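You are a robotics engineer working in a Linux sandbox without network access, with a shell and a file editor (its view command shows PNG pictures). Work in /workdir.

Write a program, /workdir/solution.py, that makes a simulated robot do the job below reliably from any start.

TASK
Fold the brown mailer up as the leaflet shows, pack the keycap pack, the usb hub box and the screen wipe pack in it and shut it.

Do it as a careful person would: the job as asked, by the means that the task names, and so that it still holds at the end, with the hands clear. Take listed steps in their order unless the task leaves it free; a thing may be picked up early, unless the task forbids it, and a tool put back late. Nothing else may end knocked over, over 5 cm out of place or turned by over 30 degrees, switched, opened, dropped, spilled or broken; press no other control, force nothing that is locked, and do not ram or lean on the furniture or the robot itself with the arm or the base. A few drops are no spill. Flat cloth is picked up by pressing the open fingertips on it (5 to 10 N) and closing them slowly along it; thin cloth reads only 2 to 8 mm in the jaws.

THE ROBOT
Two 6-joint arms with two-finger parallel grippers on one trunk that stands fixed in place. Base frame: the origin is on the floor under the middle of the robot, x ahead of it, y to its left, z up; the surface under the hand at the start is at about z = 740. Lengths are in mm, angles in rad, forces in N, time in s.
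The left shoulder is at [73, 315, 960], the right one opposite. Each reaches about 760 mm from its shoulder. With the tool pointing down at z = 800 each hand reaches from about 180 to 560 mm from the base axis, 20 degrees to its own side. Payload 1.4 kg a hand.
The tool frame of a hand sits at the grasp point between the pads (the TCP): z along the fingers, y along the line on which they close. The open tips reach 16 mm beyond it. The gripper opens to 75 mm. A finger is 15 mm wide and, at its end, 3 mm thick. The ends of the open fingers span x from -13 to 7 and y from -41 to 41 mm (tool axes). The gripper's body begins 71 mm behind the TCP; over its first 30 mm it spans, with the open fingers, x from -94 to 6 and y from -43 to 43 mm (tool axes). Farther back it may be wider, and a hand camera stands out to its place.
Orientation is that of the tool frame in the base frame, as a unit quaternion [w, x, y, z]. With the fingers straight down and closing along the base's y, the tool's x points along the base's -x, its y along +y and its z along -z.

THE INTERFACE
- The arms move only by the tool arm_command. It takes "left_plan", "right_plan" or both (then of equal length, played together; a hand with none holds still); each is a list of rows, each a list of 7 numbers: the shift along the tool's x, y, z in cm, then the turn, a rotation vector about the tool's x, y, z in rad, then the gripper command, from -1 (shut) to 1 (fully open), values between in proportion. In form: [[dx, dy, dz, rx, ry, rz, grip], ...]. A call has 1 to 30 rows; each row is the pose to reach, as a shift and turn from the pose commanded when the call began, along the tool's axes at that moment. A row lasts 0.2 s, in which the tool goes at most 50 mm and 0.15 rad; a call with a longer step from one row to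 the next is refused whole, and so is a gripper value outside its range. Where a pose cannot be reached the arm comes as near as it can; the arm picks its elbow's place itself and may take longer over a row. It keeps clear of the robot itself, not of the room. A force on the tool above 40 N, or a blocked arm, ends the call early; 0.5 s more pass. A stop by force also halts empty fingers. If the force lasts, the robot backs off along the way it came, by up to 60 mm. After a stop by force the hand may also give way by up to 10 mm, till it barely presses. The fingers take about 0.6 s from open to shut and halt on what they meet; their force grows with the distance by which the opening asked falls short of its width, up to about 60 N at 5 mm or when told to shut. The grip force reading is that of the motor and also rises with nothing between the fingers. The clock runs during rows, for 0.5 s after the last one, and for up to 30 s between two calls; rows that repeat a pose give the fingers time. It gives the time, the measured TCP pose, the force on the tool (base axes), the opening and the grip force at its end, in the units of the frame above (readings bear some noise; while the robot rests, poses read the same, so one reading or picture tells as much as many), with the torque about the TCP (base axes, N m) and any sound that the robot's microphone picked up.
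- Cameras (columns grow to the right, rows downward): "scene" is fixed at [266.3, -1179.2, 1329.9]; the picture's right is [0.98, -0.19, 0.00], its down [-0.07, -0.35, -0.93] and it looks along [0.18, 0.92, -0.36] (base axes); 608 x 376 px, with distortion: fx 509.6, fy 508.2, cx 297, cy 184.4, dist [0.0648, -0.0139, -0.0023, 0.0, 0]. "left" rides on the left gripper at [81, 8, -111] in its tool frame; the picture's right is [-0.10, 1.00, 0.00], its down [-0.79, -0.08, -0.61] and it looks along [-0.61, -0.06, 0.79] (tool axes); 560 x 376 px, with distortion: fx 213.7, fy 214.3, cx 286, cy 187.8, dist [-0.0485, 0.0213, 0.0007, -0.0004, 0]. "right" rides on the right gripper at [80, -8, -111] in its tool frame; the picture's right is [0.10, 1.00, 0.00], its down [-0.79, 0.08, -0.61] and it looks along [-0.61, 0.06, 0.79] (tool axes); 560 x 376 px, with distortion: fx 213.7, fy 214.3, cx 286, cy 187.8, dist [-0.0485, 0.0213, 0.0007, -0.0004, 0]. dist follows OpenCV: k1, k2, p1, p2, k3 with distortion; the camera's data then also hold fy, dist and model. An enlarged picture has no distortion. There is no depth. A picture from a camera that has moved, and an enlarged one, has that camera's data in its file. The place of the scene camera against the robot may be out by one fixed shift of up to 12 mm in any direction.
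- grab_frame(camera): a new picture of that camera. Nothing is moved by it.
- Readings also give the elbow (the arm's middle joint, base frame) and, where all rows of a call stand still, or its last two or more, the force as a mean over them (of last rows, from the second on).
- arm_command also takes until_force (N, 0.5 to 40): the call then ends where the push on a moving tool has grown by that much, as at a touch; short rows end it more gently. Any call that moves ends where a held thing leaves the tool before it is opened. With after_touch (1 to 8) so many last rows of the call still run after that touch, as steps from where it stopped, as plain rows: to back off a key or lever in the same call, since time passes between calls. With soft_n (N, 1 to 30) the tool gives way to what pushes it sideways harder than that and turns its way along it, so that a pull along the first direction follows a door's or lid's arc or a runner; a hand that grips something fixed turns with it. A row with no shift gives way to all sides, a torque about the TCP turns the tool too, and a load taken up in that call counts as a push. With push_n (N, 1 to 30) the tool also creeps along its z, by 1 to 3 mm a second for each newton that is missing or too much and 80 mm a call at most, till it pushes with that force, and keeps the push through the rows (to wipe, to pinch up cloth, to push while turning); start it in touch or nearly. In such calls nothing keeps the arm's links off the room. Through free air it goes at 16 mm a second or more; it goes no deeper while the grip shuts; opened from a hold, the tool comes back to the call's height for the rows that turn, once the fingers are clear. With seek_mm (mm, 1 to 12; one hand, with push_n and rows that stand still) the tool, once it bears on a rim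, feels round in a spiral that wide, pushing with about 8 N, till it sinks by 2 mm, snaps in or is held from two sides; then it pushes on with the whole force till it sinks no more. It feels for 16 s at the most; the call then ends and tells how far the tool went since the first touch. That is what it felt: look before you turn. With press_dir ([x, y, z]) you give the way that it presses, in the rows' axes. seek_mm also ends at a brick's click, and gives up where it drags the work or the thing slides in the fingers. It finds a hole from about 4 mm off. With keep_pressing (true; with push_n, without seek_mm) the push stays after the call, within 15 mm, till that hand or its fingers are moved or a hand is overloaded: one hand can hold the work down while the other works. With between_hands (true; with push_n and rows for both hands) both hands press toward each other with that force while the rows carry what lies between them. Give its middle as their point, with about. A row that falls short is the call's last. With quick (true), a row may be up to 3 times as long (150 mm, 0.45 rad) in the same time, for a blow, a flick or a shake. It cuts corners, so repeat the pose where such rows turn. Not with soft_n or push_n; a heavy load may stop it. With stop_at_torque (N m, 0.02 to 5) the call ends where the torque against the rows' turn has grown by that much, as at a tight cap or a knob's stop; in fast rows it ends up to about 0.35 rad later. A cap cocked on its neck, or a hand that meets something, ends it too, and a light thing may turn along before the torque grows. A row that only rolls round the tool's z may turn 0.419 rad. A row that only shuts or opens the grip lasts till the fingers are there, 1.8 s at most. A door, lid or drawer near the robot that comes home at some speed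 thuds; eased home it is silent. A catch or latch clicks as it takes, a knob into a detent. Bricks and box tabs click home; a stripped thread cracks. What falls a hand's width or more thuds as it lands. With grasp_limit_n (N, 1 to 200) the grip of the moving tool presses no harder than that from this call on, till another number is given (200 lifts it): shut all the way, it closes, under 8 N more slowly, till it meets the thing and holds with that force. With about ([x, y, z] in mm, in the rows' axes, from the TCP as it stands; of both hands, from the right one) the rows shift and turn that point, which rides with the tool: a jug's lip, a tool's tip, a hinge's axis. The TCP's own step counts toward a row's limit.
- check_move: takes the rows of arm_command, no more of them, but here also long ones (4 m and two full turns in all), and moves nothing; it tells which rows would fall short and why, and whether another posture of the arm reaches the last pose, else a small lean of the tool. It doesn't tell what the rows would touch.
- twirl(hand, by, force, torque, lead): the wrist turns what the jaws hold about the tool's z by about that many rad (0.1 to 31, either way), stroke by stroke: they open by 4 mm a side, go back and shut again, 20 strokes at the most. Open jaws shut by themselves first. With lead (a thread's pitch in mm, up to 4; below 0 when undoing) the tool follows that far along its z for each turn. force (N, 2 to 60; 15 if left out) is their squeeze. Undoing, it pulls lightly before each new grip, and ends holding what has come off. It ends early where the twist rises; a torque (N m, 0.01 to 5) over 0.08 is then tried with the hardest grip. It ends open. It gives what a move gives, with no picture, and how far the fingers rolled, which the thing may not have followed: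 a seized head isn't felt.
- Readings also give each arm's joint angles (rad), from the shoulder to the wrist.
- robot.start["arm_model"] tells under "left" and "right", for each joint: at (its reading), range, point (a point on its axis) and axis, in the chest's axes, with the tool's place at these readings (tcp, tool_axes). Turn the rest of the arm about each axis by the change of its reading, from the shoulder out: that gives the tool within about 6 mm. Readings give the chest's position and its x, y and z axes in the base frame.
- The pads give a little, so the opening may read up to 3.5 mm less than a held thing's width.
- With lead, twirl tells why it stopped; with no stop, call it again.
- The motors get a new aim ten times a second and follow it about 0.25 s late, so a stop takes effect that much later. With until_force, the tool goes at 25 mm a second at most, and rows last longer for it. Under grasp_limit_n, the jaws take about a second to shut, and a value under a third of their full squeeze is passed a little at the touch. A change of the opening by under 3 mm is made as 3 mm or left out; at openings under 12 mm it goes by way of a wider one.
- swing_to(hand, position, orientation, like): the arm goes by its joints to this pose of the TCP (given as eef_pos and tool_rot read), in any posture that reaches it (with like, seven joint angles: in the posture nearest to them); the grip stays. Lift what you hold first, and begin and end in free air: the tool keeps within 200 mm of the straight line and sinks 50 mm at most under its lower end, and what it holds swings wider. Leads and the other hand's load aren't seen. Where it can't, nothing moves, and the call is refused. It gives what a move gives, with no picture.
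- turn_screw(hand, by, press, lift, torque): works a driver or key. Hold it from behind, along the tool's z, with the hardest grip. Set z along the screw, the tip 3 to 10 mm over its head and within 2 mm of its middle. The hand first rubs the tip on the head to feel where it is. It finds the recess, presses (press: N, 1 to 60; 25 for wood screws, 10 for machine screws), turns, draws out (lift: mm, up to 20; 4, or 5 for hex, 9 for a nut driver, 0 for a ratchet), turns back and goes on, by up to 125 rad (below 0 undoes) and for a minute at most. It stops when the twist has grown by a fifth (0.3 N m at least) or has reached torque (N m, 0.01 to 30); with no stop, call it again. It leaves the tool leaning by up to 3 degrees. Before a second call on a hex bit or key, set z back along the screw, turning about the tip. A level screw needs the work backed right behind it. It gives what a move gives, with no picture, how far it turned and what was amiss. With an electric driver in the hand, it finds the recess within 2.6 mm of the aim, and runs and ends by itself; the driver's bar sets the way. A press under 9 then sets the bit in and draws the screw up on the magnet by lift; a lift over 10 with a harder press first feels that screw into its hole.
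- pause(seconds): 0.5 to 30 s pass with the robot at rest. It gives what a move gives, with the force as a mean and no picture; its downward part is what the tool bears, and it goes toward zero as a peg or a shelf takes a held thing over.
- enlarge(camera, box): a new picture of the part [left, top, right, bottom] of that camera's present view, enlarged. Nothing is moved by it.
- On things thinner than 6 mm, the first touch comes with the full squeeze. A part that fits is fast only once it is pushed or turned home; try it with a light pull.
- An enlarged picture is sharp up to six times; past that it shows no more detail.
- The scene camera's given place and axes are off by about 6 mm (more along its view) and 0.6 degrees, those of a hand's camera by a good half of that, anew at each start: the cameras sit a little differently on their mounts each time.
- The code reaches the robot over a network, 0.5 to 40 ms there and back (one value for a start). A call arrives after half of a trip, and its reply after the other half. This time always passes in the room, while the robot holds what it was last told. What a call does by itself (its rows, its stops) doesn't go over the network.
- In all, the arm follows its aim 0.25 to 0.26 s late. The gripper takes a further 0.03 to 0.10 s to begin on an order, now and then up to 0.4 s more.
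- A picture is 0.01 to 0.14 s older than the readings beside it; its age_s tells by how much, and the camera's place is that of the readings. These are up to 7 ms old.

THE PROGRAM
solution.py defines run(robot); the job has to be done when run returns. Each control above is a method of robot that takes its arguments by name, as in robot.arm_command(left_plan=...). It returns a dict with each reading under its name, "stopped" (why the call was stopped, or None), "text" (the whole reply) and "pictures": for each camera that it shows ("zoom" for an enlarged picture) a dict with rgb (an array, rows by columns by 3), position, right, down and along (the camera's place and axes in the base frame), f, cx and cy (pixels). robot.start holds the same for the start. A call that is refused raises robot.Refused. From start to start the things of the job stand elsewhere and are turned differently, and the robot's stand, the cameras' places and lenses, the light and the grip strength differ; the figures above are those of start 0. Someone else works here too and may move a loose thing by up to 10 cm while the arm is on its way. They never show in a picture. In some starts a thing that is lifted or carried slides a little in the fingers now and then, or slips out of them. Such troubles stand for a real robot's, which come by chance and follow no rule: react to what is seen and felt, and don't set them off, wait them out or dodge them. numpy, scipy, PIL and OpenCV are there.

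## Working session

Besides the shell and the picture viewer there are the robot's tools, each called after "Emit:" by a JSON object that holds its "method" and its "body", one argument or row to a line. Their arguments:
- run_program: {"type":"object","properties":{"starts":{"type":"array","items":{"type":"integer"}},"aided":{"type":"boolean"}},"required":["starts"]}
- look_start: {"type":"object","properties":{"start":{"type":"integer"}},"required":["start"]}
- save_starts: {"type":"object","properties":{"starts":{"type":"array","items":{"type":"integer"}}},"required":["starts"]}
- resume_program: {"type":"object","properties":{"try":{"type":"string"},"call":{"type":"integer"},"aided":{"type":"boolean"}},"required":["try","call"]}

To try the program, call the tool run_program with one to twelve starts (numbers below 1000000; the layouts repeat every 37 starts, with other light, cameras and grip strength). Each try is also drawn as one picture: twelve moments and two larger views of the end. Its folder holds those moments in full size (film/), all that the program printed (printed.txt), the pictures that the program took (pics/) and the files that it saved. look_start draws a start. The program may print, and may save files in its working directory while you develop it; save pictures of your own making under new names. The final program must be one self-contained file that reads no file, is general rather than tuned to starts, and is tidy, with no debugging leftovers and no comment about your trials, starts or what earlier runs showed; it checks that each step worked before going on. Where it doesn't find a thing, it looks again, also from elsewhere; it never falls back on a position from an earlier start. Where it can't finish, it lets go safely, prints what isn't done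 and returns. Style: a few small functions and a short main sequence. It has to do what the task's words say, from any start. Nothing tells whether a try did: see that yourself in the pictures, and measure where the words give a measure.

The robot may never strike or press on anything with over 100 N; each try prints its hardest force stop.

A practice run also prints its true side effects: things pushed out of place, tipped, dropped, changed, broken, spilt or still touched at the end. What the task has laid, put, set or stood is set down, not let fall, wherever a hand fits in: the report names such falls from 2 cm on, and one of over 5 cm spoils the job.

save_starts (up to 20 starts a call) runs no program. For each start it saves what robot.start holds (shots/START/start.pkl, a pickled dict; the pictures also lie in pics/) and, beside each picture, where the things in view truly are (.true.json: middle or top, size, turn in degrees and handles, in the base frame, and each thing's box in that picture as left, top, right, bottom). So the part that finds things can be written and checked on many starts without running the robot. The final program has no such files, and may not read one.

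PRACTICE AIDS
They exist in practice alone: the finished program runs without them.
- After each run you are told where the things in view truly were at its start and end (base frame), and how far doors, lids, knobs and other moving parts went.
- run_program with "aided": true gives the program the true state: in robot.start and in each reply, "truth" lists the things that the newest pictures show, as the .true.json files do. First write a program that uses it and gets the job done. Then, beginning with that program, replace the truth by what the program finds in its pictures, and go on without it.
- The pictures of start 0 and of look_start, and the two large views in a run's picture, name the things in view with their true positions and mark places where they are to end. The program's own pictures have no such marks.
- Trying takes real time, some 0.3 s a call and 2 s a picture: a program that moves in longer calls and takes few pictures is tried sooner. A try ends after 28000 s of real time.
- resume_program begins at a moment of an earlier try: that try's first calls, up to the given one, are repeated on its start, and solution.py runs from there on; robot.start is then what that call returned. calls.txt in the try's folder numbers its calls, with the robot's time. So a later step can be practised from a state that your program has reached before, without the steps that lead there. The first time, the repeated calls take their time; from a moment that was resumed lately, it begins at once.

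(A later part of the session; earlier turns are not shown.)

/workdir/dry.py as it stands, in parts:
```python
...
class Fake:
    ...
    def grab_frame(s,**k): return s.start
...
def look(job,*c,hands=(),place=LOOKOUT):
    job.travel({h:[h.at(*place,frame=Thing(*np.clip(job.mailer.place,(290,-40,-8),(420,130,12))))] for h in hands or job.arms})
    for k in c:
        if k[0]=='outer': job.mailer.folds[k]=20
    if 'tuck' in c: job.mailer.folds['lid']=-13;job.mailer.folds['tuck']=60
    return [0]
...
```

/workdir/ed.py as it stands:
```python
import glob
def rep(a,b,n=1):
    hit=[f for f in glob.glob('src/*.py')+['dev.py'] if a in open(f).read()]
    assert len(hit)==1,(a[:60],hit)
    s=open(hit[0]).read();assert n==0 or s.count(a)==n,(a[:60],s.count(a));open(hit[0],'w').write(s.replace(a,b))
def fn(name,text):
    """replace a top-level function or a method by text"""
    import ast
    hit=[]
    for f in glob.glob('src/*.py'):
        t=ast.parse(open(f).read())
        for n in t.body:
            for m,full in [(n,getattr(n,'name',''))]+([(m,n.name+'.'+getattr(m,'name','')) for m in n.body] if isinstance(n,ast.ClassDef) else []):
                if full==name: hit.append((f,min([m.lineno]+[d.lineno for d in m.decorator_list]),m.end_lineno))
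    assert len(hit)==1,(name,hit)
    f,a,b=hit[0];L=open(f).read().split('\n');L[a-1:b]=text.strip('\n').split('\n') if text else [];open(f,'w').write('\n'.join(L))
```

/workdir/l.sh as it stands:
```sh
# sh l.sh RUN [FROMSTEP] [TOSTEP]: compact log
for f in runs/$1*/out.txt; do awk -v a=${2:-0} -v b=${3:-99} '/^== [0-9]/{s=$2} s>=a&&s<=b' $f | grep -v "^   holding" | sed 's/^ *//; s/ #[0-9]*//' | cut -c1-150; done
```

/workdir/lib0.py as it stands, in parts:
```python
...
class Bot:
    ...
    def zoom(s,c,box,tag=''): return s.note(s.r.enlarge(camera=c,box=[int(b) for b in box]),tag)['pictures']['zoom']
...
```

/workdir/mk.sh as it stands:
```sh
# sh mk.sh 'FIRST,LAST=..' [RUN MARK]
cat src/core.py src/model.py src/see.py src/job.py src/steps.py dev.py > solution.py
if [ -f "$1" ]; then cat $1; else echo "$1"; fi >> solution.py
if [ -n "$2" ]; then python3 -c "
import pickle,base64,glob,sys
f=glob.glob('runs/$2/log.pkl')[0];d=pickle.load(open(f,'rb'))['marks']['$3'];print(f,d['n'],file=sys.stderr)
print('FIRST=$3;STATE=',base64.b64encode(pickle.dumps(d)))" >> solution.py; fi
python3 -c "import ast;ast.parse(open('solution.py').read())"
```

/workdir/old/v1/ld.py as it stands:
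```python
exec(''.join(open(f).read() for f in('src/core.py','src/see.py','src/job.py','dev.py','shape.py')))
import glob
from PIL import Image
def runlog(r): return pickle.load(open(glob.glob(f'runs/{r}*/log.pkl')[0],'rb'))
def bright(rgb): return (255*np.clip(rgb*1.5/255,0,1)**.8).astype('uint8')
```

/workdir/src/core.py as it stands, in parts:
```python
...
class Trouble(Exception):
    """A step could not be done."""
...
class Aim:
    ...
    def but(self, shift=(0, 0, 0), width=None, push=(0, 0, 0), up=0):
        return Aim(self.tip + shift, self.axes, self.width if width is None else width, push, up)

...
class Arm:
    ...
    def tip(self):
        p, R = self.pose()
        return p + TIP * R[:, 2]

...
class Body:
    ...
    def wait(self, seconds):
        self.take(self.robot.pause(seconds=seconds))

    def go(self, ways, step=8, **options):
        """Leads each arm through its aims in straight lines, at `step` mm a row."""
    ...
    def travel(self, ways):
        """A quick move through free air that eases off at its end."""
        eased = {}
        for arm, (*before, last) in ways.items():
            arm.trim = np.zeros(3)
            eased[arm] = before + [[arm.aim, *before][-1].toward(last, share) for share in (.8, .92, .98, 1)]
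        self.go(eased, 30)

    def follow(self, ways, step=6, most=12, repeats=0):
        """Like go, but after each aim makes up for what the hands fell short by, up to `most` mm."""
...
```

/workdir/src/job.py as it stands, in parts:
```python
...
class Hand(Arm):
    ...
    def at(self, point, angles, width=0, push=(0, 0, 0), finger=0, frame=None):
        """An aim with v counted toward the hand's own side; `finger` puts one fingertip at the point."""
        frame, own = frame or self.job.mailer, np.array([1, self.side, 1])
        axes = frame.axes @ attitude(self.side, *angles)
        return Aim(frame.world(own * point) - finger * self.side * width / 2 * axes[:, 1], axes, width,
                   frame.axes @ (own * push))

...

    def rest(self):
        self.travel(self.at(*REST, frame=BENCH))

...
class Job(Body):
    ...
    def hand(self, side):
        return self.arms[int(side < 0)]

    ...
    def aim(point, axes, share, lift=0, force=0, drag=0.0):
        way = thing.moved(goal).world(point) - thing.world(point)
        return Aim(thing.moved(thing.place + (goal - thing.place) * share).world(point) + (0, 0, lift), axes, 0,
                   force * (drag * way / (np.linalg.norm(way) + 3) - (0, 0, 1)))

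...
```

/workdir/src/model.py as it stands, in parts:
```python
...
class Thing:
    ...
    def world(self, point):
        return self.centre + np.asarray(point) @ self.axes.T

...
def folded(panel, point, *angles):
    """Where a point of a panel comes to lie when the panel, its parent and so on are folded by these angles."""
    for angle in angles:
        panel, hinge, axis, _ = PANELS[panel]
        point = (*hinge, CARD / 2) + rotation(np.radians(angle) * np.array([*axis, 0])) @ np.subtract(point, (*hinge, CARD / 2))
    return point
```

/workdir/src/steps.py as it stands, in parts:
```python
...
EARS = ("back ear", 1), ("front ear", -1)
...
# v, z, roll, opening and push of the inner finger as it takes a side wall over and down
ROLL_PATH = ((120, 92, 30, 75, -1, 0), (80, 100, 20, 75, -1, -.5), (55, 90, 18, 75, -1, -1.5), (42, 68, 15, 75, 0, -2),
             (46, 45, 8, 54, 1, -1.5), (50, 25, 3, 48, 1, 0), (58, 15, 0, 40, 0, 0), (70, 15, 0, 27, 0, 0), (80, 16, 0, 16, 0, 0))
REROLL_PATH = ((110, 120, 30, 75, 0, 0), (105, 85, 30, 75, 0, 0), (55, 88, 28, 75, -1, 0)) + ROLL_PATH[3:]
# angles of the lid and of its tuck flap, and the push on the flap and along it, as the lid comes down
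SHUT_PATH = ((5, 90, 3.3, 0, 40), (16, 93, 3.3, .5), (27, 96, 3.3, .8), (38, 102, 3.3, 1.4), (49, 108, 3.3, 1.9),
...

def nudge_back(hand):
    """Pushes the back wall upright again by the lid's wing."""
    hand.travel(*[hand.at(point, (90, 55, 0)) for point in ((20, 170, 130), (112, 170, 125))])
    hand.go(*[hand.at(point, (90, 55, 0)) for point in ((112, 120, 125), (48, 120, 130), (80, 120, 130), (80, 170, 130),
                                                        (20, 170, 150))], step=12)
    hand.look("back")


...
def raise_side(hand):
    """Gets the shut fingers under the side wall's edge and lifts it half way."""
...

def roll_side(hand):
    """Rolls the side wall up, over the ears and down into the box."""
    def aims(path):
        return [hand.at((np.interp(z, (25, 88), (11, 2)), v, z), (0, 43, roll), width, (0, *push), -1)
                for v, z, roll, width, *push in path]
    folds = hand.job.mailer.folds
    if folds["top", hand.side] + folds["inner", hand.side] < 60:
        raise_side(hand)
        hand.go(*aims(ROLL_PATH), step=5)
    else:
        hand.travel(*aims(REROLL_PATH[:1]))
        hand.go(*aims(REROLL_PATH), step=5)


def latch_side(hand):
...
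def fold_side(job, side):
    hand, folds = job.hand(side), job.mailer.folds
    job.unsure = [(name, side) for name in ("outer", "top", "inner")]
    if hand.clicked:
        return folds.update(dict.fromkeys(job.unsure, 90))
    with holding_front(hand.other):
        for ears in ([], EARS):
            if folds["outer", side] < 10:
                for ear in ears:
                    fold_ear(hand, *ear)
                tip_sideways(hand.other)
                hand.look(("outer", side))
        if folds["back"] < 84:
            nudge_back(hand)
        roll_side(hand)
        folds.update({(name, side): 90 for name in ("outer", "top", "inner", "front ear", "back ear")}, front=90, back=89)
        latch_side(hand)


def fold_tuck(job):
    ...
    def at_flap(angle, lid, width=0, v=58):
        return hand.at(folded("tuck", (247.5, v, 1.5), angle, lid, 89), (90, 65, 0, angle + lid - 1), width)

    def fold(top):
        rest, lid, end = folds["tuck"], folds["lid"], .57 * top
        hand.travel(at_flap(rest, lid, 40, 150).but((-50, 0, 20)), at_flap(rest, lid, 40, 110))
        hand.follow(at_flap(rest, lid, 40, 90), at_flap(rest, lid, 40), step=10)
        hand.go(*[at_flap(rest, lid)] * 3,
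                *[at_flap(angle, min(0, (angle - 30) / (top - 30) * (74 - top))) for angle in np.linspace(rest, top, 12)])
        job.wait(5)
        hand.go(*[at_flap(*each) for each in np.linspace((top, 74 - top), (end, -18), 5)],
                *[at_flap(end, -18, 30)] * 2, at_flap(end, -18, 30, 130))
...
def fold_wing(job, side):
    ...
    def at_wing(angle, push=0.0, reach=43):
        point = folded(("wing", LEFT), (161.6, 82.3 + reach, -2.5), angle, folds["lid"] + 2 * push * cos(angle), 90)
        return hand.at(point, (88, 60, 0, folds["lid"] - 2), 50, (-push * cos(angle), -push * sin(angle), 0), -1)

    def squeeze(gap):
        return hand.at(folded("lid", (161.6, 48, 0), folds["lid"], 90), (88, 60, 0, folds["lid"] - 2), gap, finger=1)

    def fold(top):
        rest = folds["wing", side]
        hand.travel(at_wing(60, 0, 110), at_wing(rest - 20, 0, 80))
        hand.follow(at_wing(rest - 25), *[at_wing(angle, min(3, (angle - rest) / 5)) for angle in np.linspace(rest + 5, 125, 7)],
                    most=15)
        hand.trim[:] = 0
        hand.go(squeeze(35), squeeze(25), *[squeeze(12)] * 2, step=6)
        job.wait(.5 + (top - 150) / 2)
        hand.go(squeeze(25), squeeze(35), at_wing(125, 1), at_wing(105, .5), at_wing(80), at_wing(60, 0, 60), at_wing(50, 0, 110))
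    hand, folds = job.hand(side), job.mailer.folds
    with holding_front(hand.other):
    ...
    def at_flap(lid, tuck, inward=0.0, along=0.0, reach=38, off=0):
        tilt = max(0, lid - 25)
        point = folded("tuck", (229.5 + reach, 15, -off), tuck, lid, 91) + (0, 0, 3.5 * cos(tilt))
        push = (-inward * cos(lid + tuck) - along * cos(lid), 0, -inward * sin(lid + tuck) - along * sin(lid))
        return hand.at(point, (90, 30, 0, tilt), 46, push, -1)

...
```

```bash
cd /workdir && cat mont.py ld.py | head -60; sh mk.sh "LAST=10;TRIES=1;FINE=('roll_side',)" 080_start3 10; for r in 22 20 25 17 13 3; do echo "# $r"; sh l.sh 080_start$r 9 10 | grep -E "^(roll_side|press|! [0-9]+ heard|raise_side.*o=4)" | head -12 | cut -c1-135; done | head -70
```

```text
import sys,glob,numpy as np
from PIL import Image,ImageDraw
def mont(files,out,cols=3,gain=1.5,scale=1):
    ims=[]
    for f in files:
        im=Image.open(f).convert('RGB');a=np.array(im).astype(float)
        a=255*np.clip(a*gain/255,0,1)**0.8
        c=Image.new('RGB',(608,378));c.paste(Image.fromarray(a.astype('uint8')));ImageDraw.Draw(c).text((3,3),f.split('/')[-1],fill=(255,255,0))
        ims.append(np.array(c))
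    while len(ims)%cols: ims.append(ims[0]*0)
    im=Image.fromarray(np.vstack([np.hstack(ims[i:i+cols]) for i in range(0,len(ims),cols)]))
    if scale!=1: im=im.resize((int(im.width*scale),int(im.height*scale)),Image.LANCZOS)
    im.save(out)
if __name__=='__main__':
    run=sorted(glob.glob('runs/*'))[-1] if sys.argv[1]=='-' else glob.glob('runs/%03d_*'%int(sys.argv[1]))[0]
    fs=[f for f in sorted(glob.glob(run+'/pics/*.png')) if '/000_' not in f]
    sel=eval('fs'+sys.argv[2]) if len(sys.argv)>2 else fs
    print(run,len(fs),len(sel))
    mont(sel,'v/m.png',cols=int(sys.argv[3]) if len(sys.argv)>3 else 3,scale=float(sys.argv[4]) if len(sys.argv)>4 else 1)
for _f in('src/core.py','src/model.py','src/see.py','src/job.py','src/steps.py','dev.py','shape.py'): exec(compile(open(_f).read(),_f,'exec'))
import glob
from PIL import Image
def runlog(r): return pickle.load(open((glob.glob(f'runs/{r}/log.pkl')+glob.glob(f'runs/{r}*/log.pkl'))[0],'rb'))
def bright(rgb): return (255*np.clip(rgb*1.5/255,0,1)**.8).astype('uint8')
def pic(l): return {**l['pic'],'rgb':cv2.imdecode(l['pic']['rgb'],1)}
def sheet(ims,cols=3,name='v/m.png',scale=1):
    ims=[cv2.resize(i,ims[0].shape[1::-1]) for i in ims];ims=ims+[ims[0]*0]*(-len(ims)%cols);im=np.vstack([np.hstack(ims[i:i+cols]) for i in range(0,len(ims),cols)])
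    Image.fromarray(cv2.resize(im,None,fx=scale,fy=scale,interpolation=cv2.INTER_AREA)).save(name)
def getview(l):
    b=loads(l['state']);h=b.hand(1 if l['cam']=='left' else -1);b.robot=types.SimpleNamespace(grab_frame=lambda camera:{'pictures':{camera:pic(l)}});return h.view(),b,h
def resid(v,faces,colour='brown'):
    f=Fit([v],colour,None,[0],[1]);s=v.silhouette(faces);seen=f.seen[0];k=f.known[0]
    im=np.stack([seen,.5*(seen+s),s],2)*.6+.4*((seen+s)>0)[...,None]*abs(seen-s)[...,None]*np.stack([seen,0*s,s],2)
    im=np.where(k[...,None]>0,im,.2+.1*s[...,None]);return np.uint8(im*255)
# 22
roll_side L[-56 54 41]e[1 5 -2]w2 R[15 -90 21]e[4 -2 5]w17 M[1 0 1] B=86 rbe=90 rfe=90 ri=97 ro=90 rt=74
! 351 heard: click, click
press L[-57 53 41]e[1 4 -2]w2f20 R[13 -94 17]e[-3 -5 -5]w9.8 M[0 -1 1] B=88 lo=0.4 ri=94.1 ro=89.6 rt=86.3
press L[-56 53 41]e[1 4 -2]w2 R[17 -92 25]e[1 -3 3]w16 ri=89.6 rt=89.8
raise_side L[3 179 84]e[8 -3 7]w0 li=6 lo=42 lt=7
roll_side L[14 87 19]e[3 -1 3]w16 R[-54 -50 42]e[0 2 -1]w2f15 M[1 2 -1] lbe=90 lfe=90 li=100 lo=90 lt=72
! 387 heard: click, click
press L[12 92 16]e[-4 2 -6]w9.5 R[-54 -50 42]e[0 2 -1]w2f17 M[-1 4 1]/1 B=90 F=91 li=94.9 lo=89.8 lt=85.5 ri=89.6 ro=89.6 rt=89.7
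press L[19 91 25]e[3 3 3]w15 R[-54 -50 42]e[0 2 -1]w2 M[-1 4 1] B=89 F=90 li=89.1 lw=-1 lo=89.6 lt=90.2
# 20
raise_side R[-3 -174 83]e[2 8 6]w0 M[0 -3 2] F=90 rfe=86 ri=7 ro=44 rt=7
roll_side L[-59 51 43]e[0 0 0]w3f26 R[15 -91 20]e[4 -3 4]w16 M[1 -3 2] B=86 F=91 rbe=90 rfe=90 ri=109 ro=90 rt=70
press L[-59 51 42]e[1 1 -1]w3 R[13 -93 16]e[-3 -3 -6]w10.2 M[0 -4 1] lo=0.2 ri=109.8 ro=90.0 rt=69.4
! 315 heard: click, click
press R[14 -94 20]e[-2 -4 -2]w9.9 B=88 ri=90.8 ro=89.6 rt=89.6
press R[17 -94 21]e[1 -6 -1]w15 ri=89.6 rt=89.7
raise_side L[3 181 81]e[8 -1 4]w0 lfe=86 li=5 lo=41 lt=6
roll_side L[15 89 21]e[4 1 5]w14 R[-55 -53 42]e[0 -1 -1]w3f25 M[1 -1 -1] lbe=90 lfe=90 li=104 lo=90 lt=70
! 351 heard: click, click
press L[15 92 20]e[-1 3 -2]w9.9 R[-55 -53 42]e[0 0 -1]w3f22 M[1 0 0] B=90 F=91 li=95.3 lo=89.6 lt=85.1 ri=89.7 ro=89.6 rt=89.7
press L[18 92 25]e[2 4 3]w15 R[-54 -53 42]e[0 0 -1]w3 B=89 F=90 li=88.3 lt=91.0
# 25
raise_side R[-4 -179 80]e[1 3 3]w0 B=85 rfe=86 ri=5 ro=43 rt=6
roll_side R[15 -88 25]e[4 0 9]w18 B=86 rbe=90 rfe=90 ri=93 ro=90 rt=76
! 365 heard: click, click
press L[-64 52 40]e[-5 1 -3]w3f24 R[17 -94 19]e[1 -4 -3]w9.5 M[-1 -3 0]/1 B=88 F=91 lo=0.2 ri=100.2 ro=90.3 rt=80.2
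press L[-64 52 39]e[-5 1 -4]w3 R[17 -92 24]e[1 -3 2]w15 M[-1 -3 0] F=90 ri=89.7 ro=89.6 rt=89.6
raise_side L[-1 177 80]e[4 -5 3]w0 lfe=87 li=6 lo=43 lt=6
roll_side L[11 92 16]e[0 4 0]w16 R[-57 -52 42]e[-3 0 -1]w3f16 M[1 0 -1] lbe=90 lfe=90 li=101 lo=90 lt=78
! 399 heard: click, click
press L[13 94 16]e[-3 4 -6]w9.7 R[-58 -52 41]e[-4 0 -2]w3 M[-1 2 0] B=89 li=91.3 lo=89.7 lt=89.1 ri=89.8 ro=89.6 rt=89.6
press L[17 95 22]e[1 6 0]w16 li=88.7 lo=89.6 lt=90.7
# 17
roll_side L[-57 57 40]e[-2 4 -3]w3f19 R[16 -90 22]e[5 -2 6]w16 M[2 1 1] rbe=90 rfe=90 ri=109 ro=90 rt=70
press L[-58 55 40]e[-3 2 -3]w3f21 R[11 -91 16]e[-5 -2 -6]w9.6 M[1 0 1] lo=0.1 ri=109.5 ro=90.0 rt=70.6
! 332 heard: click, click
press L[-59 55 40]e[-3 2 -3]w3 R[15 -92 22]e[-1 -3 0]w9.9 M[0 0 0] B=88 ri=93.7 ro=89.6 rt=86.7
press L[-58 55 40]e[-3 2 -3]w3 R[18 -90 24]e[2 -2 2]w15 ri=89.3 rt=90.0
raise_side L[2 174 85]e[7 -8 8]w0 R[-59 -52 42]e[1 2 -1]w3 M[0 -1 -2] F=89 lfe=85 li=9 lo=41 lt=10
roll_side L[13 87 20]e[2 -1 4]w16 R[-58 -53 42]e[1 1 -1]w3f11 lbe=90 lfe=90 li=100 lo=89 lt=73
! 367 heard: click, click
press L[13 92 17]e[-3 2 -5]w9.4 R[-59 -53 42]e[0 1 -1]w3f13 M[-2 0 -1]/1 B=90 F=90 li=98.6 lo=89.8 lt=81.8 ri=89.4 ro=89.6 rt=90.0
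press L[17 91 22]e[1 2 0]w15 R[-60 -53 42]e[0 1 -1]w3 M[-2 0 -1] B=89 F=89 li=89.4 lo=89.6 lt=90.0
# 13
raise_side L[-65 54 40]e[-1 2 -3]w3 R[-2 -174 87]e[3 8 10]w0 M[3 2 2]/1 B=91 F=90 rfe=86 ri=8 ro=43 rt=9
roll_side L[-64 54 41]e[0 2 -2]w3 R[14 -90 18]e[3 -2 2]w15 M[5 4 3] B=83 F=89 rfe=90 ri=104 ro=90 rt=70
press L[-64 54 41]e[1 2 -2]w3 R[14 -93 18]e[-2 -3 -4]w9.4 M[4 3 3]/2 F=91 lo=0.7 rbe=90 ri=107.3 ro=90.0 rt=72.8
press L[-64 53 41]e[1 1 -2]w3 R[16 -93 20]e[0 -4 -2]w10.0 M[4 3 2]/1 F=90 ri=108.5 ro=89.9 rt=71.4
press R[18 -93 22]e[2 -3 0]w8.4 M[5 2 2] F=89 ri=111.4 ro=90.3 rt=68.7
press R[16 -93 22]e[0 -4 0]w10.6 ri=106.3 ro=89.8 rt=72.7
press R[16 -94 19]e[0 -4 -3]w9.6 M[4 2 2]/2 F=91 ri=103.4 rt=76.8
roll_side L[-63 50 41]e[-1 2 -2]w2 R[2 -141 102]e[0 1 1]w73 M[2 1 2]
roll_side L[-63 51 41]e[-2 2 -2]w2 R[11 -91 14]e[0 -3 -2]w16 rt=75
! 363 heard: click, click
press R[14 -95 17]e[-2 -5 -5]w9.6 M[2 1 2]/2 F=91 lo=0.5 ri=100.0 ro=89.7 rt=80.3
press R[18 -93 21]e[2 -5 -1]w16 M[2 1 2] F=89 ri=98.7 ro=89.6 rt=80.6
# 3
raise_side L[-60 55 41]e[-1 2 -2]w3 R[0 -175 85]e[5 7 8]w0 M[1 0 1] ri=10 ro=40 rt=10
roll_side L[-60 54 41]e[-1 2 -2]w3 R[14 -89 21]e[3 -1 5]w16 M[2 0 1] B=86 rbe=90 rfe=90 ri=99 ro=90 rt=73
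! 307 heard: click, click
press L[-62 54 40]e[-3 2 -3]w3f26 R[15 -94 17]e[-1 -4 -5]w9.6 M[1 -1 0]/1 B=88 F=91 lo=0.2 ri=94.4 ro=89.7 rt=86.0
press L[-62 54 40]e[-3 2 -3]w3 R[19 -94 23]e[3 -6 1]w16 M[1 -1 0] F=90 ri=89.4 ro=89.6 rt=90.0
raise_side L[-4 181 78]e[1 -1 0]w0 M[0 0 -1] lfe=86 li=5 lo=41 lt=6
roll_side L[57 75 72]e[46 -13 56]w16 R[-48 -61 42]e[5 -9 -1]w3 M[13 -15 -6] B=91 F=91 lbe=124 lfe=89 li=47 lw=1 lo=78 lt=66
press L[55 85 71]e[39 -5 49]w9.9 M[12 -15 -6] lbe=88 lfe=88 li=28.7 lo=69.2 lt=82.0 ri=89.4 ro=89.6 rt=89.9
press L[56 86 70]e[40 -4 48]w10.1 M[12 -15 -5] lw=-1 lo=68.9
press L[57 88 70]e[41 -1 48]w8.8 li=26.2 lo=66.6 lt=84.3
press L[55 81 70]e[39 -9 48]w9.6 M[12 -14 -5] li=29.7 lo=65.4 lt=81.7
press L[55 79 71]e[39 -10 49]w9.4 li=31.2 lo=65.3 lt=80.6runs/080_start3/log.pkl 310
```

Emit:
{"method": "resume_program", "body": {
  "try": "080_start3",
  "call": 310,
  "aided": true
}}

```text
start 3: the program ran to its end; ended at 679 s after 35 calls; force stops 1, the hardest at 40 N; side effects: parcel front is still touched; parcel left roll is still touched; parcel left inner is still touched; picture: runs/081_start3/film.png
truly, at the start (base frame, mm): brown mailer middle [285.0, -14.0, 741.0], turned -98.0 degrees; keycap pack middle [581.0, 126.0, 749.0], turned 141.0 degrees; brown mailer inside top [289.0, -15.0, 743.0], turned -98.0 degrees; usb hub box middle [545.0, 299.0, 749.0], turned -90.0 degrees; screen wipe pack middle [439.0, -396.0, 748.0], turned -138.0 degrees; brown mailer left inner wall middle [311.0, 178.0, 741.0], turned to 0.0 degrees (shut 90.0, open 0.0); brown mailer left wall top middle [306.0, 144.0, 741.0], turned to 0.0 degrees (shut 90.0, open 0.0); brown mailer left outer wall middle [302.0, 109.0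, 741.0], turned to -0.0 degrees (shut 90.0, open 0.0); brown mailer left back ear middle [386.0, 88.0, 741.0], turned to 0.0 degrees (shut 90.0, open 0.0); brown mailer right outer wall middle [268.0, -138.0, 741.0], turned to -0.0 degrees (shut 90.0, open 0.0); brown mailer right wall top middle [264.0, -173.0, 741.0], turned to 0.0 degrees (shut 90.0, open 0.0); brown mailer right inner wall middle [259.0, -207.0, 741.0], turned to 0.0 degrees (shut 90.0, open 0.0); brown mailer right back ear middle [355.0, -140.0, 741.0], turned to 0.0 degrees (shut 90.0, open 0.0); brown mailer left front ear middle [214.0, 111.0, 741.0], turned to -0.0 degrees (shut 90.0, open 0.0); brown mailer left lid wing middle [472.0, 66.0, 741.0], turned to 0.0 degrees (shut 90.0, open 0.0); brown mailer right front ear middle [184.0, -117.0, 741.0], turned to -0.0 degrees (shut 90.0, open 0.0)
truly, at the end (base frame, mm): brown mailer middle [423.0, -27.0, 741.0], turned -99.0 degrees; keycap pack middle [421.0, 357.0, 749.0], turned 179.0 degrees; brown mailer inside top [427.0, -28.0, 743.0], turned -99.0 degrees; screen wipe pack middle [439.0, -396.0, 748.0], turned -138.0 degrees; brown mailer left inner wall middle [437.0, 58.0, 804.0], turned to 101.8 degrees (shut 90.0, open 0.0); brown mailer left wall top middle [442.0, 88.0, 804.0], turned to 15.7 degrees (shut 90.0, open 0.0); brown mailer left front ear middle [407.0, 67.0, 772.0], turned to 88.1 degrees (shut 90.0, open 0.0); brown mailer left outer wall middle [440.0, 76.0, 771.0], turned to 68.6 degrees (shut 90.0, open 0.0); brown mailer right wall top middle [408.0, -116.0, 805.0], turned to 89.9 degrees (shut 90.0, open 0.0); brown mailer right inner wall middle [408.0, -113.0, 774.0], turned to 89.4 degrees (shut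 90.0, open 0.0); brown mailer front wall middle [367.0, -18.0, 773.0], turned to 90.2 degrees (shut 90.0, open 0.0); brown mailer right outer wall middle [407.0, -120.0, 773.0], turned to 89.6 degrees (shut 90.0, open 0.0); brown mailer left back ear middle [473.0, 37.0, 771.0], turned to 138.1 degrees (shut 90.0, open 0.0); brown mailer left lid wing middle [485.0, 69.0, 859.0], turned to 1.2 degrees (shut 90.0, open 0.0); brown mailer right back ear middle [438.0, -121.0, 771.0], turned to 89.5 degrees (shut 90.0, open 0.0); brown mailer lid middle [469.0, -35.0, 859.0], turned to 7.6 degrees (shut 90.0, open 0.0)
truly, parts that move: brown mailer left inner wall turns from 90 (shut) to 0 (open) degrees: 0 at the start, 0 to 104.7 on the way, 101.8 at the end; brown mailer left wall top turns from 90 (shut) to 0 (open) degrees: 0 at the start, 0 to 72.4 on the way, 15.7 at the end; brown mailer left outer wall turns from 90 (shut) to 0 (open) degrees: -0 at the start, -0 to 68.6 on the way, 68.6 at the end; brown mailer left back ear turns from 90 (shut) to 0 (open) degrees: 0 at the start, -18.3 to 147.6 on the way, 138.1 at the end; brown mailer right outer wall turns from 90 (shut) to 0 (open) degrees: -0 at the start, -0 to 90 on the way, 89.6 at the end; brown mailer right wall top turns from 90 (shut) to 0 (open) degrees: 0 at the start, -0.3 to 98.8 on the way, 89.9 at the end; brown mailer right inner wall turns from 90 (shut) to 0 (open) degrees: 0 at the start, 0 to 109 on the way, 89.4 at the end; brown mailer right back ear turns from 90 (shut) to 0 (open) degrees: 0 at the start, -18.3 to 146.2 on the way, 89.5 at the end
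```

```bash
cd /workdir && sh l.sh 081 10 10 | sed -n 10,30p; ls runs/081_start3/pics | tail -3; python3 mont.py 81 '[-2:]' 2
```

```text
look l [387 1 0] a=0.96 err[-0.6 0.3 0.4] F=90(90) B=88(88) lo=20(0)
raise_side L[-9 237 66]e[-4 4 -3]w0 R[-55 -53 42]e[-2 0 -1]w3 M[1 0 0] lo=20
raise_side L[-5 211 28]e[0 -1 -1]w0
raise_side L[-3 180 79]e[2 -2 1]w0 lfe=86 li=5 lo=40 lt=6
. L[3 170 71]e[1 18 -2]w74 R[-53 -54 42]e[0 0 -1]w3 M[4 -2 -2] lfe=88 li=12 lo=57 lt=12
. L[11 177 83]e[9 62 -5]w73 R[-49 -59 42]e[4 -6 -1]w3 M[10 -11 -5] F=91 li=17 lo=54 lt=15
. L[-3 99 72]e[-5 8 -6]w75 R[-48 -63 42]e[5 -10 -1]w3 M[12 -17 -6] li=35 lo=57 lt=71
. L[7 81 64]e[2 3 5]w74f9 lbe=92 li=42 lo=60 lt=72
. L[9 73 60]e[1 0 19]w62f21 R[-47 -63 42]e[6 -10 -1]w3 M[13 -17 -6] B=89 lbe=118 lfe=109 li=101 lo=65 lt=17
. L[15 69 55]e[4 -5 31]w62f26 R[-42 -64 41]e[11 -11 -2]w3 M[18 -19 -7] B=91 lbe=134 lfe=117 li=105 lo=68 lt=13
! STOPPED 344 stopped in row 2 (left hand): the force on the tool passed its limit at 40 N (the readings are from after the 
roll_side L[25 67 61]e[14 -11 46]w63 R[-36 -66 43]e[17 -13 0]w3 M[24 -21 -7] F=90 lbe=138 lfe=88 li=102 lo=69 lt=16
== FAIL Trouble('stopped in row 2 (left hand): the force on the tool passed its limit at 40 N (the readings are from after the stop); the commanded po
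380_left.png
393_zoom.json
393_zoom.png
runs/081_start3 4 2
```

View /workdir/v/m.png

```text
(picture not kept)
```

```bash
cd /workdir; awk '/^== 13/,/^== 14/' runs/080_start20/out.txt | grep -E "fold|STOP" | cut -c1-100 | head -8; sed -n 424,431p runs/080_start20/calls.txt | cut -c1-150
cat > x.py <<'E'
def test(b):
    S.grab_frame(camera='right');S.grab_frame(camera='left');S.zoom(b.mailer.world((40,-90,120)),90)
E
sh mk.sh x.py 080_start20 13
```

```text
== 13 fold the lid's wings call 403 t=797
   fold #416 L[-61 49 44]e[1 -2 1]w3 R[117 -158 94]e[-1 -1 -2]w50 M[0 -3 0]/1 B=90
   fold #424 L[-62 48 44]e[0 -2 1]w3 R[58 -61 112]e[4 0 4]w50 M[0 -3 0] B=91 F=89 Lid=-16 rw=129
! STOPPED 425 stopped in row 7 (right hand): the held thing left the tool; the commanded pose is now
   fold #426 L[-60 50 44]e[1 -1 1]w3f12 R[65 -54 110]e[6 -6 3]w10.9 M[0 -2 1] Lid=-14 rw=168
   fold #428 L[-69 10 51]e[-7 -41 8]w3 R[7 -129 121]e[0 28 7]w55 M[-13 -54 -11]/9 B=97 F=91 Lid=-21 
== RETRY Trouble('the mailer does not look as expected') ['fold_wing:1226', 'overfold:923', 'look:65
424 824.4 s arm_command
425 826.7 s arm_command
426 827.4 s arm_command
427 828.4 s pause
428 832.8 s arm_command
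429 835.4 s arm_command
430 836.9 s pause
431 836.9 s grab_frameruns/080_start20/log.pkl 403
```

Emit:
{"method": "resume_program", "body": {
  "try": "080_start20",
  "call": 428,
  "aided": true
}}

```text
start 20: the program ran to its end; ended at 833 s after 3 calls; force stops 0; side effects: parcel front is still touched; parcel lid is still touched; parcel right dust is still touched; picture: runs/082_start20/film.png
truly, at the start (base frame, mm): brown mailer middle [407.0, 30.0, 741.0], turned -112.0 degrees; keycap pack middle [674.0, 283.0, 749.0], turned 84.0 degrees; brown mailer inside top [411.0, 28.0, 743.0], turned -112.0 degrees; usb hub box middle [539.0, 389.0, 749.0], turned 108.0 degrees; screen wipe pack middle [472.0, -356.0, 748.0], turned 135.0 degrees; brown mailer right front ear middle [284.0, -45.0, 741.0], turned to -0.0 degrees (shut 90.0, open 0.0); brown mailer right outer wall middle [361.0, -86.0, 741.0], turned to -0.0 degrees (shut 90.0, open 0.0); brown mailer right wall top middle [348.0, -119.0, 741.0], turned to 0.0 degrees (shut 90.0, open 0.0); brown mailer right inner wall middle [335.0, -151.0, 741.0], turned to 0.0 degrees (shut 90.0, open 0.0); brown mailer front wall middle [326.0, 62.0, 741.0], turned to 0.0 degrees (shut 90.0, open 0.0); brown mailer left front ear middle [369.0, 168.0, 741.0], turned to -0.0 degrees (shut 90.0, open 0.0); brown mailer right back ear middle [445.0, -109.0, 741.0], turned to 0.0 degrees (shut 90.0, open 0.0); brown mailer left outer wall middle [454.0, 146.0, 741.0], turned to -0.0 degrees (shut 90.0, open 0.0); brown mailer back wall middle [489.0, -3.0, 741.0], turned to -0.0 degrees (shut 90.0, open 0.0); brown mailer left wall top middle [467.0, 178.0, 741.0], turned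 to 0.0 degrees (shut 90.0, open 0.0); brown mailer left inner wall middle [479.0, 210.0, 741.0], turned to 0.0 degrees (shut 90.0, open 0.0)
truly, at the end (base frame, mm): brown mailer middle [364.0, -56.0, 755.0], turned -103.0 degrees; keycap pack middle [411.0, 356.0, 749.0], turned 178.0 degrees; usb hub box middle [539.0, 389.0, 749.0], turned 108.0 degrees; brown mailer right lid wing middle [385.0, -147.0, 880.0], turned to 103.0 degrees (shut 90.0, open 0.0); brown mailer front wall middle [306.0, -43.0, 778.0], turned to 91.2 degrees (shut 90.0, open 0.0); brown mailer left wall top middle [376.0, 31.0, 822.0], turned to 91.0 degrees (shut 90.0, open 0.0); brown mailer left inner wall middle [379.0, 28.0, 791.0], turned to 88.4 degrees (shut 90.0, open 0.0); brown mailer left outer wall middle [381.0, 35.0, 791.0], turned to 89.6 degrees (shut 90.0, open 0.0); brown mailer right wall top middle [334.0, -145.0, 812.0], turned to 89.6 degrees (shut 90.0, open 0.0); brown mailer lid middle [424.0, -77.0, 878.0], turned to -20.8 degrees (shut 90.0, open 0.0); brown mailer right back ear middle [370.0, -152.0, 785.0], turned to 89.5 degrees (shut 90.0, open 0.0); brown mailer right inner wall middle [340.0, -140.0, 781.0], turned to 89.7 degrees (shut 90.0, open 0.0); brown mailer right outer wall middle [338.0, -147.0, 781.0], turned to 89.6 degrees (shut 90.0, open 0.0); brown mailer back wall middle [415.0, -70.0, 794.0], turned to 87.9 degrees (shut 90.0, open 0.0); brown mailer tuck flap middle [425.0, -82.0, 956.0], turned to 40.0 degrees (shut 90.0, open 0.0); brown mailer left lid wing middle [421.0, 7.0, 889.0], turned to 90.3 degrees (shut 90.0, open 0.0)
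truly, parts that move: brown mailer right front ear turns from 90 (shut) to 0 (open) degrees: -0 at the start, -14 to 139.9 on the way, 89.5 at the end; brown mailer right outer wall turns from 90 (shut) to 0 (open) degrees: -0 at the start, -0.1 to 90 on the way, 89.6 at the end; brown mailer right wall top turns from 90 (shut) to 0 (open) degrees: 0 at the start, -0.3 to 98.7 on the way, 89.6 at the end; brown mailer right inner wall turns from 90 (shut) to 0 (open) degrees: 0 at the start, 0 to 109.8 on the way, 89.7 at the end; brown mailer front wall turns from 90 (shut) to 0 (open) degrees: 0 at the start, 0 to 141.6 on the way, 91.2 at the end; brown mailer left front ear turns from 90 (shut) to 0 (open) degrees: -0 at the start, -14 to 140.6 on the way, 89.5 at the end; brown mailer right back ear turns from 90 (shut) to 0 (open) degrees: 0 at the start, -18.5 to 147.5 on the way, 89.5 at the end; brown mailer left outer wall turns from 90 (shut) to 0 (open) degrees: -0 at the start, -0 to 90.4 on the way, 89.6 at the end
```

```bash
cd /workdir && python3 mont.py 82 '[-3:]' 3
```

```text
runs/082_start20 3 3
```

View /workdir/v/m.png

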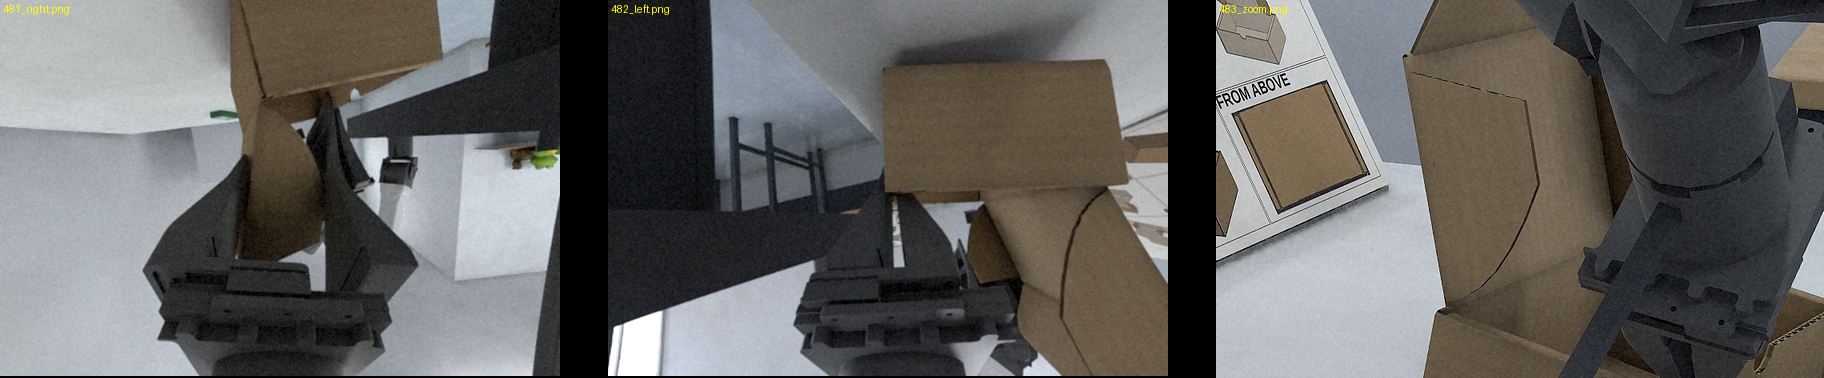

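```bash
cd /workdir && mkdir -p old/v3 && cp src/*.py old/v3/ && cat > e.py <<'E'
from ed import *
rep('''ROLL_PATH = ((120, 92, 30, 75, -1, 0), (80, 100, 20, 75, -1, -.5), (55, 90, 18, 75, -1, -1.5), (42, 68, 15, 75, 0, -2),
''','''RAISE_PATH = (120, 100, 32, 75, -1, 0), (80, 104, 30, 75, -1, -.5)
ROLL_PATH = ((53, 90, 30, 75, -1, -1.5), (42, 70, 22, 66, 0, -2),
''')
rep('''REROLL_PATH = ((110, 120, 30, 75, 0, 0), (105, 85, 30, 75, 0, 0), (55, 88, 28, 75, -1, 0)) + ROLL_PATH[3:]
''','')
fn('nudge_back','''def lean_lid(hand):
    """Pinches the lid, stands the back wall upright and leans the lid back, so that the side walls pass its wings."""
    def at_lid(lid, back, width=0, v=84, pull=0.0):
        return hand.at(folded("lid", (148, v, 1.5), lid, back), (90, 62, 0, lid + back - 90), width, (-pull, 0, 0))
    rest = [hand.job.mailer.folds[name] for name in ("lid", "back")]
    hand.travel(at_lid(*rest, 40, 175).but((-30, 0, 40)), at_lid(*rest, 40, 155))
    hand.follow(at_lid(*rest, 40, 135), at_lid(*rest, 40), step=10)
    hand.go(*[at_lid(*rest)] * 3)
    hand.follow(at_lid(rest[0], 92, pull=1), at_lid(-10, 92, pull=2.5), at_lid(-27, 92, pull=3), step=4, most=8)
    hand.job.wait(4)
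    hand.go(at_lid(-18, 92, pull=2), at_lid(-9, 92, pull=.5), *[at_lid(-9, 90, 30)] * 3, at_lid(-9, 90, 30, 160))
    hand.look("back", "lid")
''')
fn('roll_side','''def roll_side(hand):
    """Rolls the side wall up, over the ears and down into the box."""
    def aims(*path):
        return [hand.at((np.interp(z, (25, 88), (11, 2)), v, z), (0, 43, roll), width, (0, *push), -1)
                for v, z, roll, width, *push in path]
    folds = hand.job.mailer.folds
    if folds["top", hand.side] + folds["inner", hand.side] < 40:
        raise_side(hand)
    else:
        hand.travel(*aims((170, 110, 32, 75, 0, 0)))
    for path in (RAISE_PATH, ROLL_PATH):
        hand.go(*aims(*path), step=5)
        hand.check_free()
''')
rep('''        for ears in ([], EARS):
''','''        if folds["back"] < 85 or folds["back"] + folds["lid"] > 92:
            lean_lid(hand)
        for ears in ([], EARS):
''')
rep('''        if folds["back"] < 84:
            nudge_back(hand)
''','')
rep('''    def rest(self):
''','''    def check_free(self):
        if np.linalg.norm(self.tip() - self.aim.tip) > 22:
            raise Trouble(f"the {self.name} hand is held back")

    def rest(self):
''')
rep("at_flap(angle, min(0, (angle - 30)","at_flap(angle, min(lid, (angle - 30)")
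rep('''    def squeeze(gap):
        return hand.at(folded("lid", (161.6, 48, 0), folds["lid"], 90), (88, 60, 0, folds["lid"] - 2), gap, finger=1)
''','''    def squeeze(gap, behind=0, v=48):
        return hand.at(folded("lid", (161.6, v, -behind), folds["lid"], 90), (88, 60, 0, folds["lid"] - 2), gap, finger=1)
''')
rep('''        hand.go(squeeze(25), squeeze(35), at_wing(125, 1), at_wing(105, .5), at_wing(80), at_wing(60, 0, 60), at_wing(50, 0, 110))
''','''        hand.go(*map(squeeze, range(20, 61, 5)), *[squeeze(75, 8)] * 2, squeeze(75, 8, 140))
        hand.check_free()
''')
E
python3 e.py && python3 dry.py '[13]' 9 13 q 2>&1 | tail -8; sh mk.sh "LAST=13;TRIES=1;FINE=('roll_side','lean_lid')" 080_start13 9
```

```text
start 13
  tip_sideways:218 fold_side:289 21 {'ease': (-6.15, '[0 0 0 0 0 0 0 0 0 0 6]')}
  tip_sideways:220 fold_side:289 19 {'ease': (-6.15, '[6 0 0 0 0 0 0 0 0 0]')}runs/080_start13/log.pkl 294
```

Emit:
{"method": "resume_program", "body": {
  "try": "080_start13",
  "call": 294,
  "aided": true
}}

```text
start 13: the program ran to its end; ended at 1004 s after 221 calls; force stops 0; side effects: none; picture: runs/083_start13/film.png
truly, at the start (base frame, mm): brown mailer middle [252.0, 142.0, 741.0], turned -108.0 degrees; keycap pack middle [276.0, 456.0, 749.0], turned 101.0 degrees; brown mailer inside top [256.0, 141.0, 743.0], turned -108.0 degrees; usb hub box middle [453.0, 468.0, 749.0], turned 100.0 degrees; screen wipe pack middle [282.0, -236.0, 748.0], turned -68.0 degrees; brown mailer right back ear middle [298.0, 6.0, 741.0], turned to 0.0 degrees (shut 90.0, open 0.0); brown mailer right outer wall middle [212.0, 24.0, 741.0], turned to -0.0 degrees (shut 90.0, open 0.0); brown mailer right wall top middle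 [201.0, -10.0, 741.0], turned to 0.0 degrees (shut 90.0, open 0.0); brown mailer back wall middle [336.0, 114.0, 741.0], turned to -0.0 degrees (shut 90.0, open 0.0); brown mailer right inner wall middle [191.0, -42.0, 741.0], turned to 0.0 degrees (shut 90.0, open 0.0); brown mailer right lid wing middle [384.0, -13.0, 741.0], turned to 0.0 degrees (shut 90.0, open 0.0); brown mailer right front ear middle [133.0, 60.0, 741.0], turned to -0.0 degrees (shut 90.0, open 0.0); brown mailer lid middle [417.0, 87.0, 741.0], turned to -0.0 degrees (shut 90.0, open 0.0); brown mailer front wall middle [169.0, 170.0, 741.0], turned to 0.0 degrees (shut 90.0, open 0.0); brown mailer left inner wall middle [313.0, 326.0, 741.0], turned to 0.0 degrees (shut 90.0, open 0.0); brown mailer left wall top middle [302.0, 294.0, 741.0], turned to 0.0 degrees (shut 90.0, open 0.0)
truly, at the end (base frame, mm): brown mailer middle [409.0, -2.0, 741.0], turned -93.0 degrees; keycap pack middle [276.0, 456.0, 749.0], turned 101.0 degrees; brown mailer inside top [413.0, -2.0, 743.0], turned -93.0 degrees; usb hub box middle [453.0, 468.0, 749.0], turned 100.0 degrees; screen wipe pack middle [350.0, -358.0, 748.0], turned -6.0 degrees; brown mailer left wall top middle [414.0, 88.0, 805.0], turned to 90.3 degrees (shut 90.0, open 0.0); brown mailer left lid wing middle [448.0, 78.0, 861.0], turned to 89.8 degrees (shut 90.0, open 0.0); brown mailer left inner wall middle [413.0, 84.0, 773.0], turned to 89.0 degrees (shut 90.0, open 0.0); brown mailer front wall middle [353.0, 1.0, 773.0], turned to 91.0 degrees (shut 90.0, open 0.0); brown mailer left outer wall middle [414.0, 92.0, 773.0], turned to 89.6 degrees (shut 90.0, open 0.0); brown mailer lid middle [467.0, -5.0, 859.0], turned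 to -2.7 degrees (shut 90.0, open 0.0); brown mailer back wall middle [465.0, -5.0, 773.0], turned to 90.6 degrees (shut 90.0, open 0.0); brown mailer tuck flap middle [452.0, -4.0, 937.0], turned to 37.2 degrees (shut 90.0, open 0.0); brown mailer right lid wing middle [439.0, -84.0, 861.0], turned to 93.0 degrees (shut 90.0, open 0.0); brown mailer right wall top middle [404.0, -92.0, 805.0], turned to 90.1 degrees (shut 90.0, open 0.0); brown mailer right front ear middle [373.0, -90.0, 771.0], turned to 89.5 degrees (shut 90.0, open 0.0)
truly, parts that move: brown mailer right back ear turns from 90 (shut) to 0 (open) degrees: 0 at the start, -27.8 to 149.9 on the way, 89.5 at the end; brown mailer right outer wall turns from 90 (shut) to 0 (open) degrees: -0 at the start, -0 to 90.4 on the way, 89.6 at the end; brown mailer right wall top turns from 90 (shut) to 0 (open) degrees: 0 at the start, -0.2 to 98.6 on the way, 90.1 at the end; brown mailer back wall turns from 90 (shut) to 0 (open) degrees: -0 at the start, -0 to 92.4 on the way, 90.6 at the end; brown mailer right inner wall turns from 90 (shut) to 0 (open) degrees: 0 at the start, 0 to 100.8 on the way, 89.2 at the end; brown mailer right lid wing turns from 90 (shut) to 0 (open) degrees: 0 at the start, -2.1 to 167.4 on the way, 93 at the end; brown mailer right front ear turns from 90 (shut) to 0 (open) degrees: -0 at the start, -14.2 to 138.1 on the way, 89.5 at the end; brown mailer lid turns from 90 (shut) to 0 (open) degrees: -0 at the start, -26.7 to 23.3 on the way, -2.7 at the end
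```

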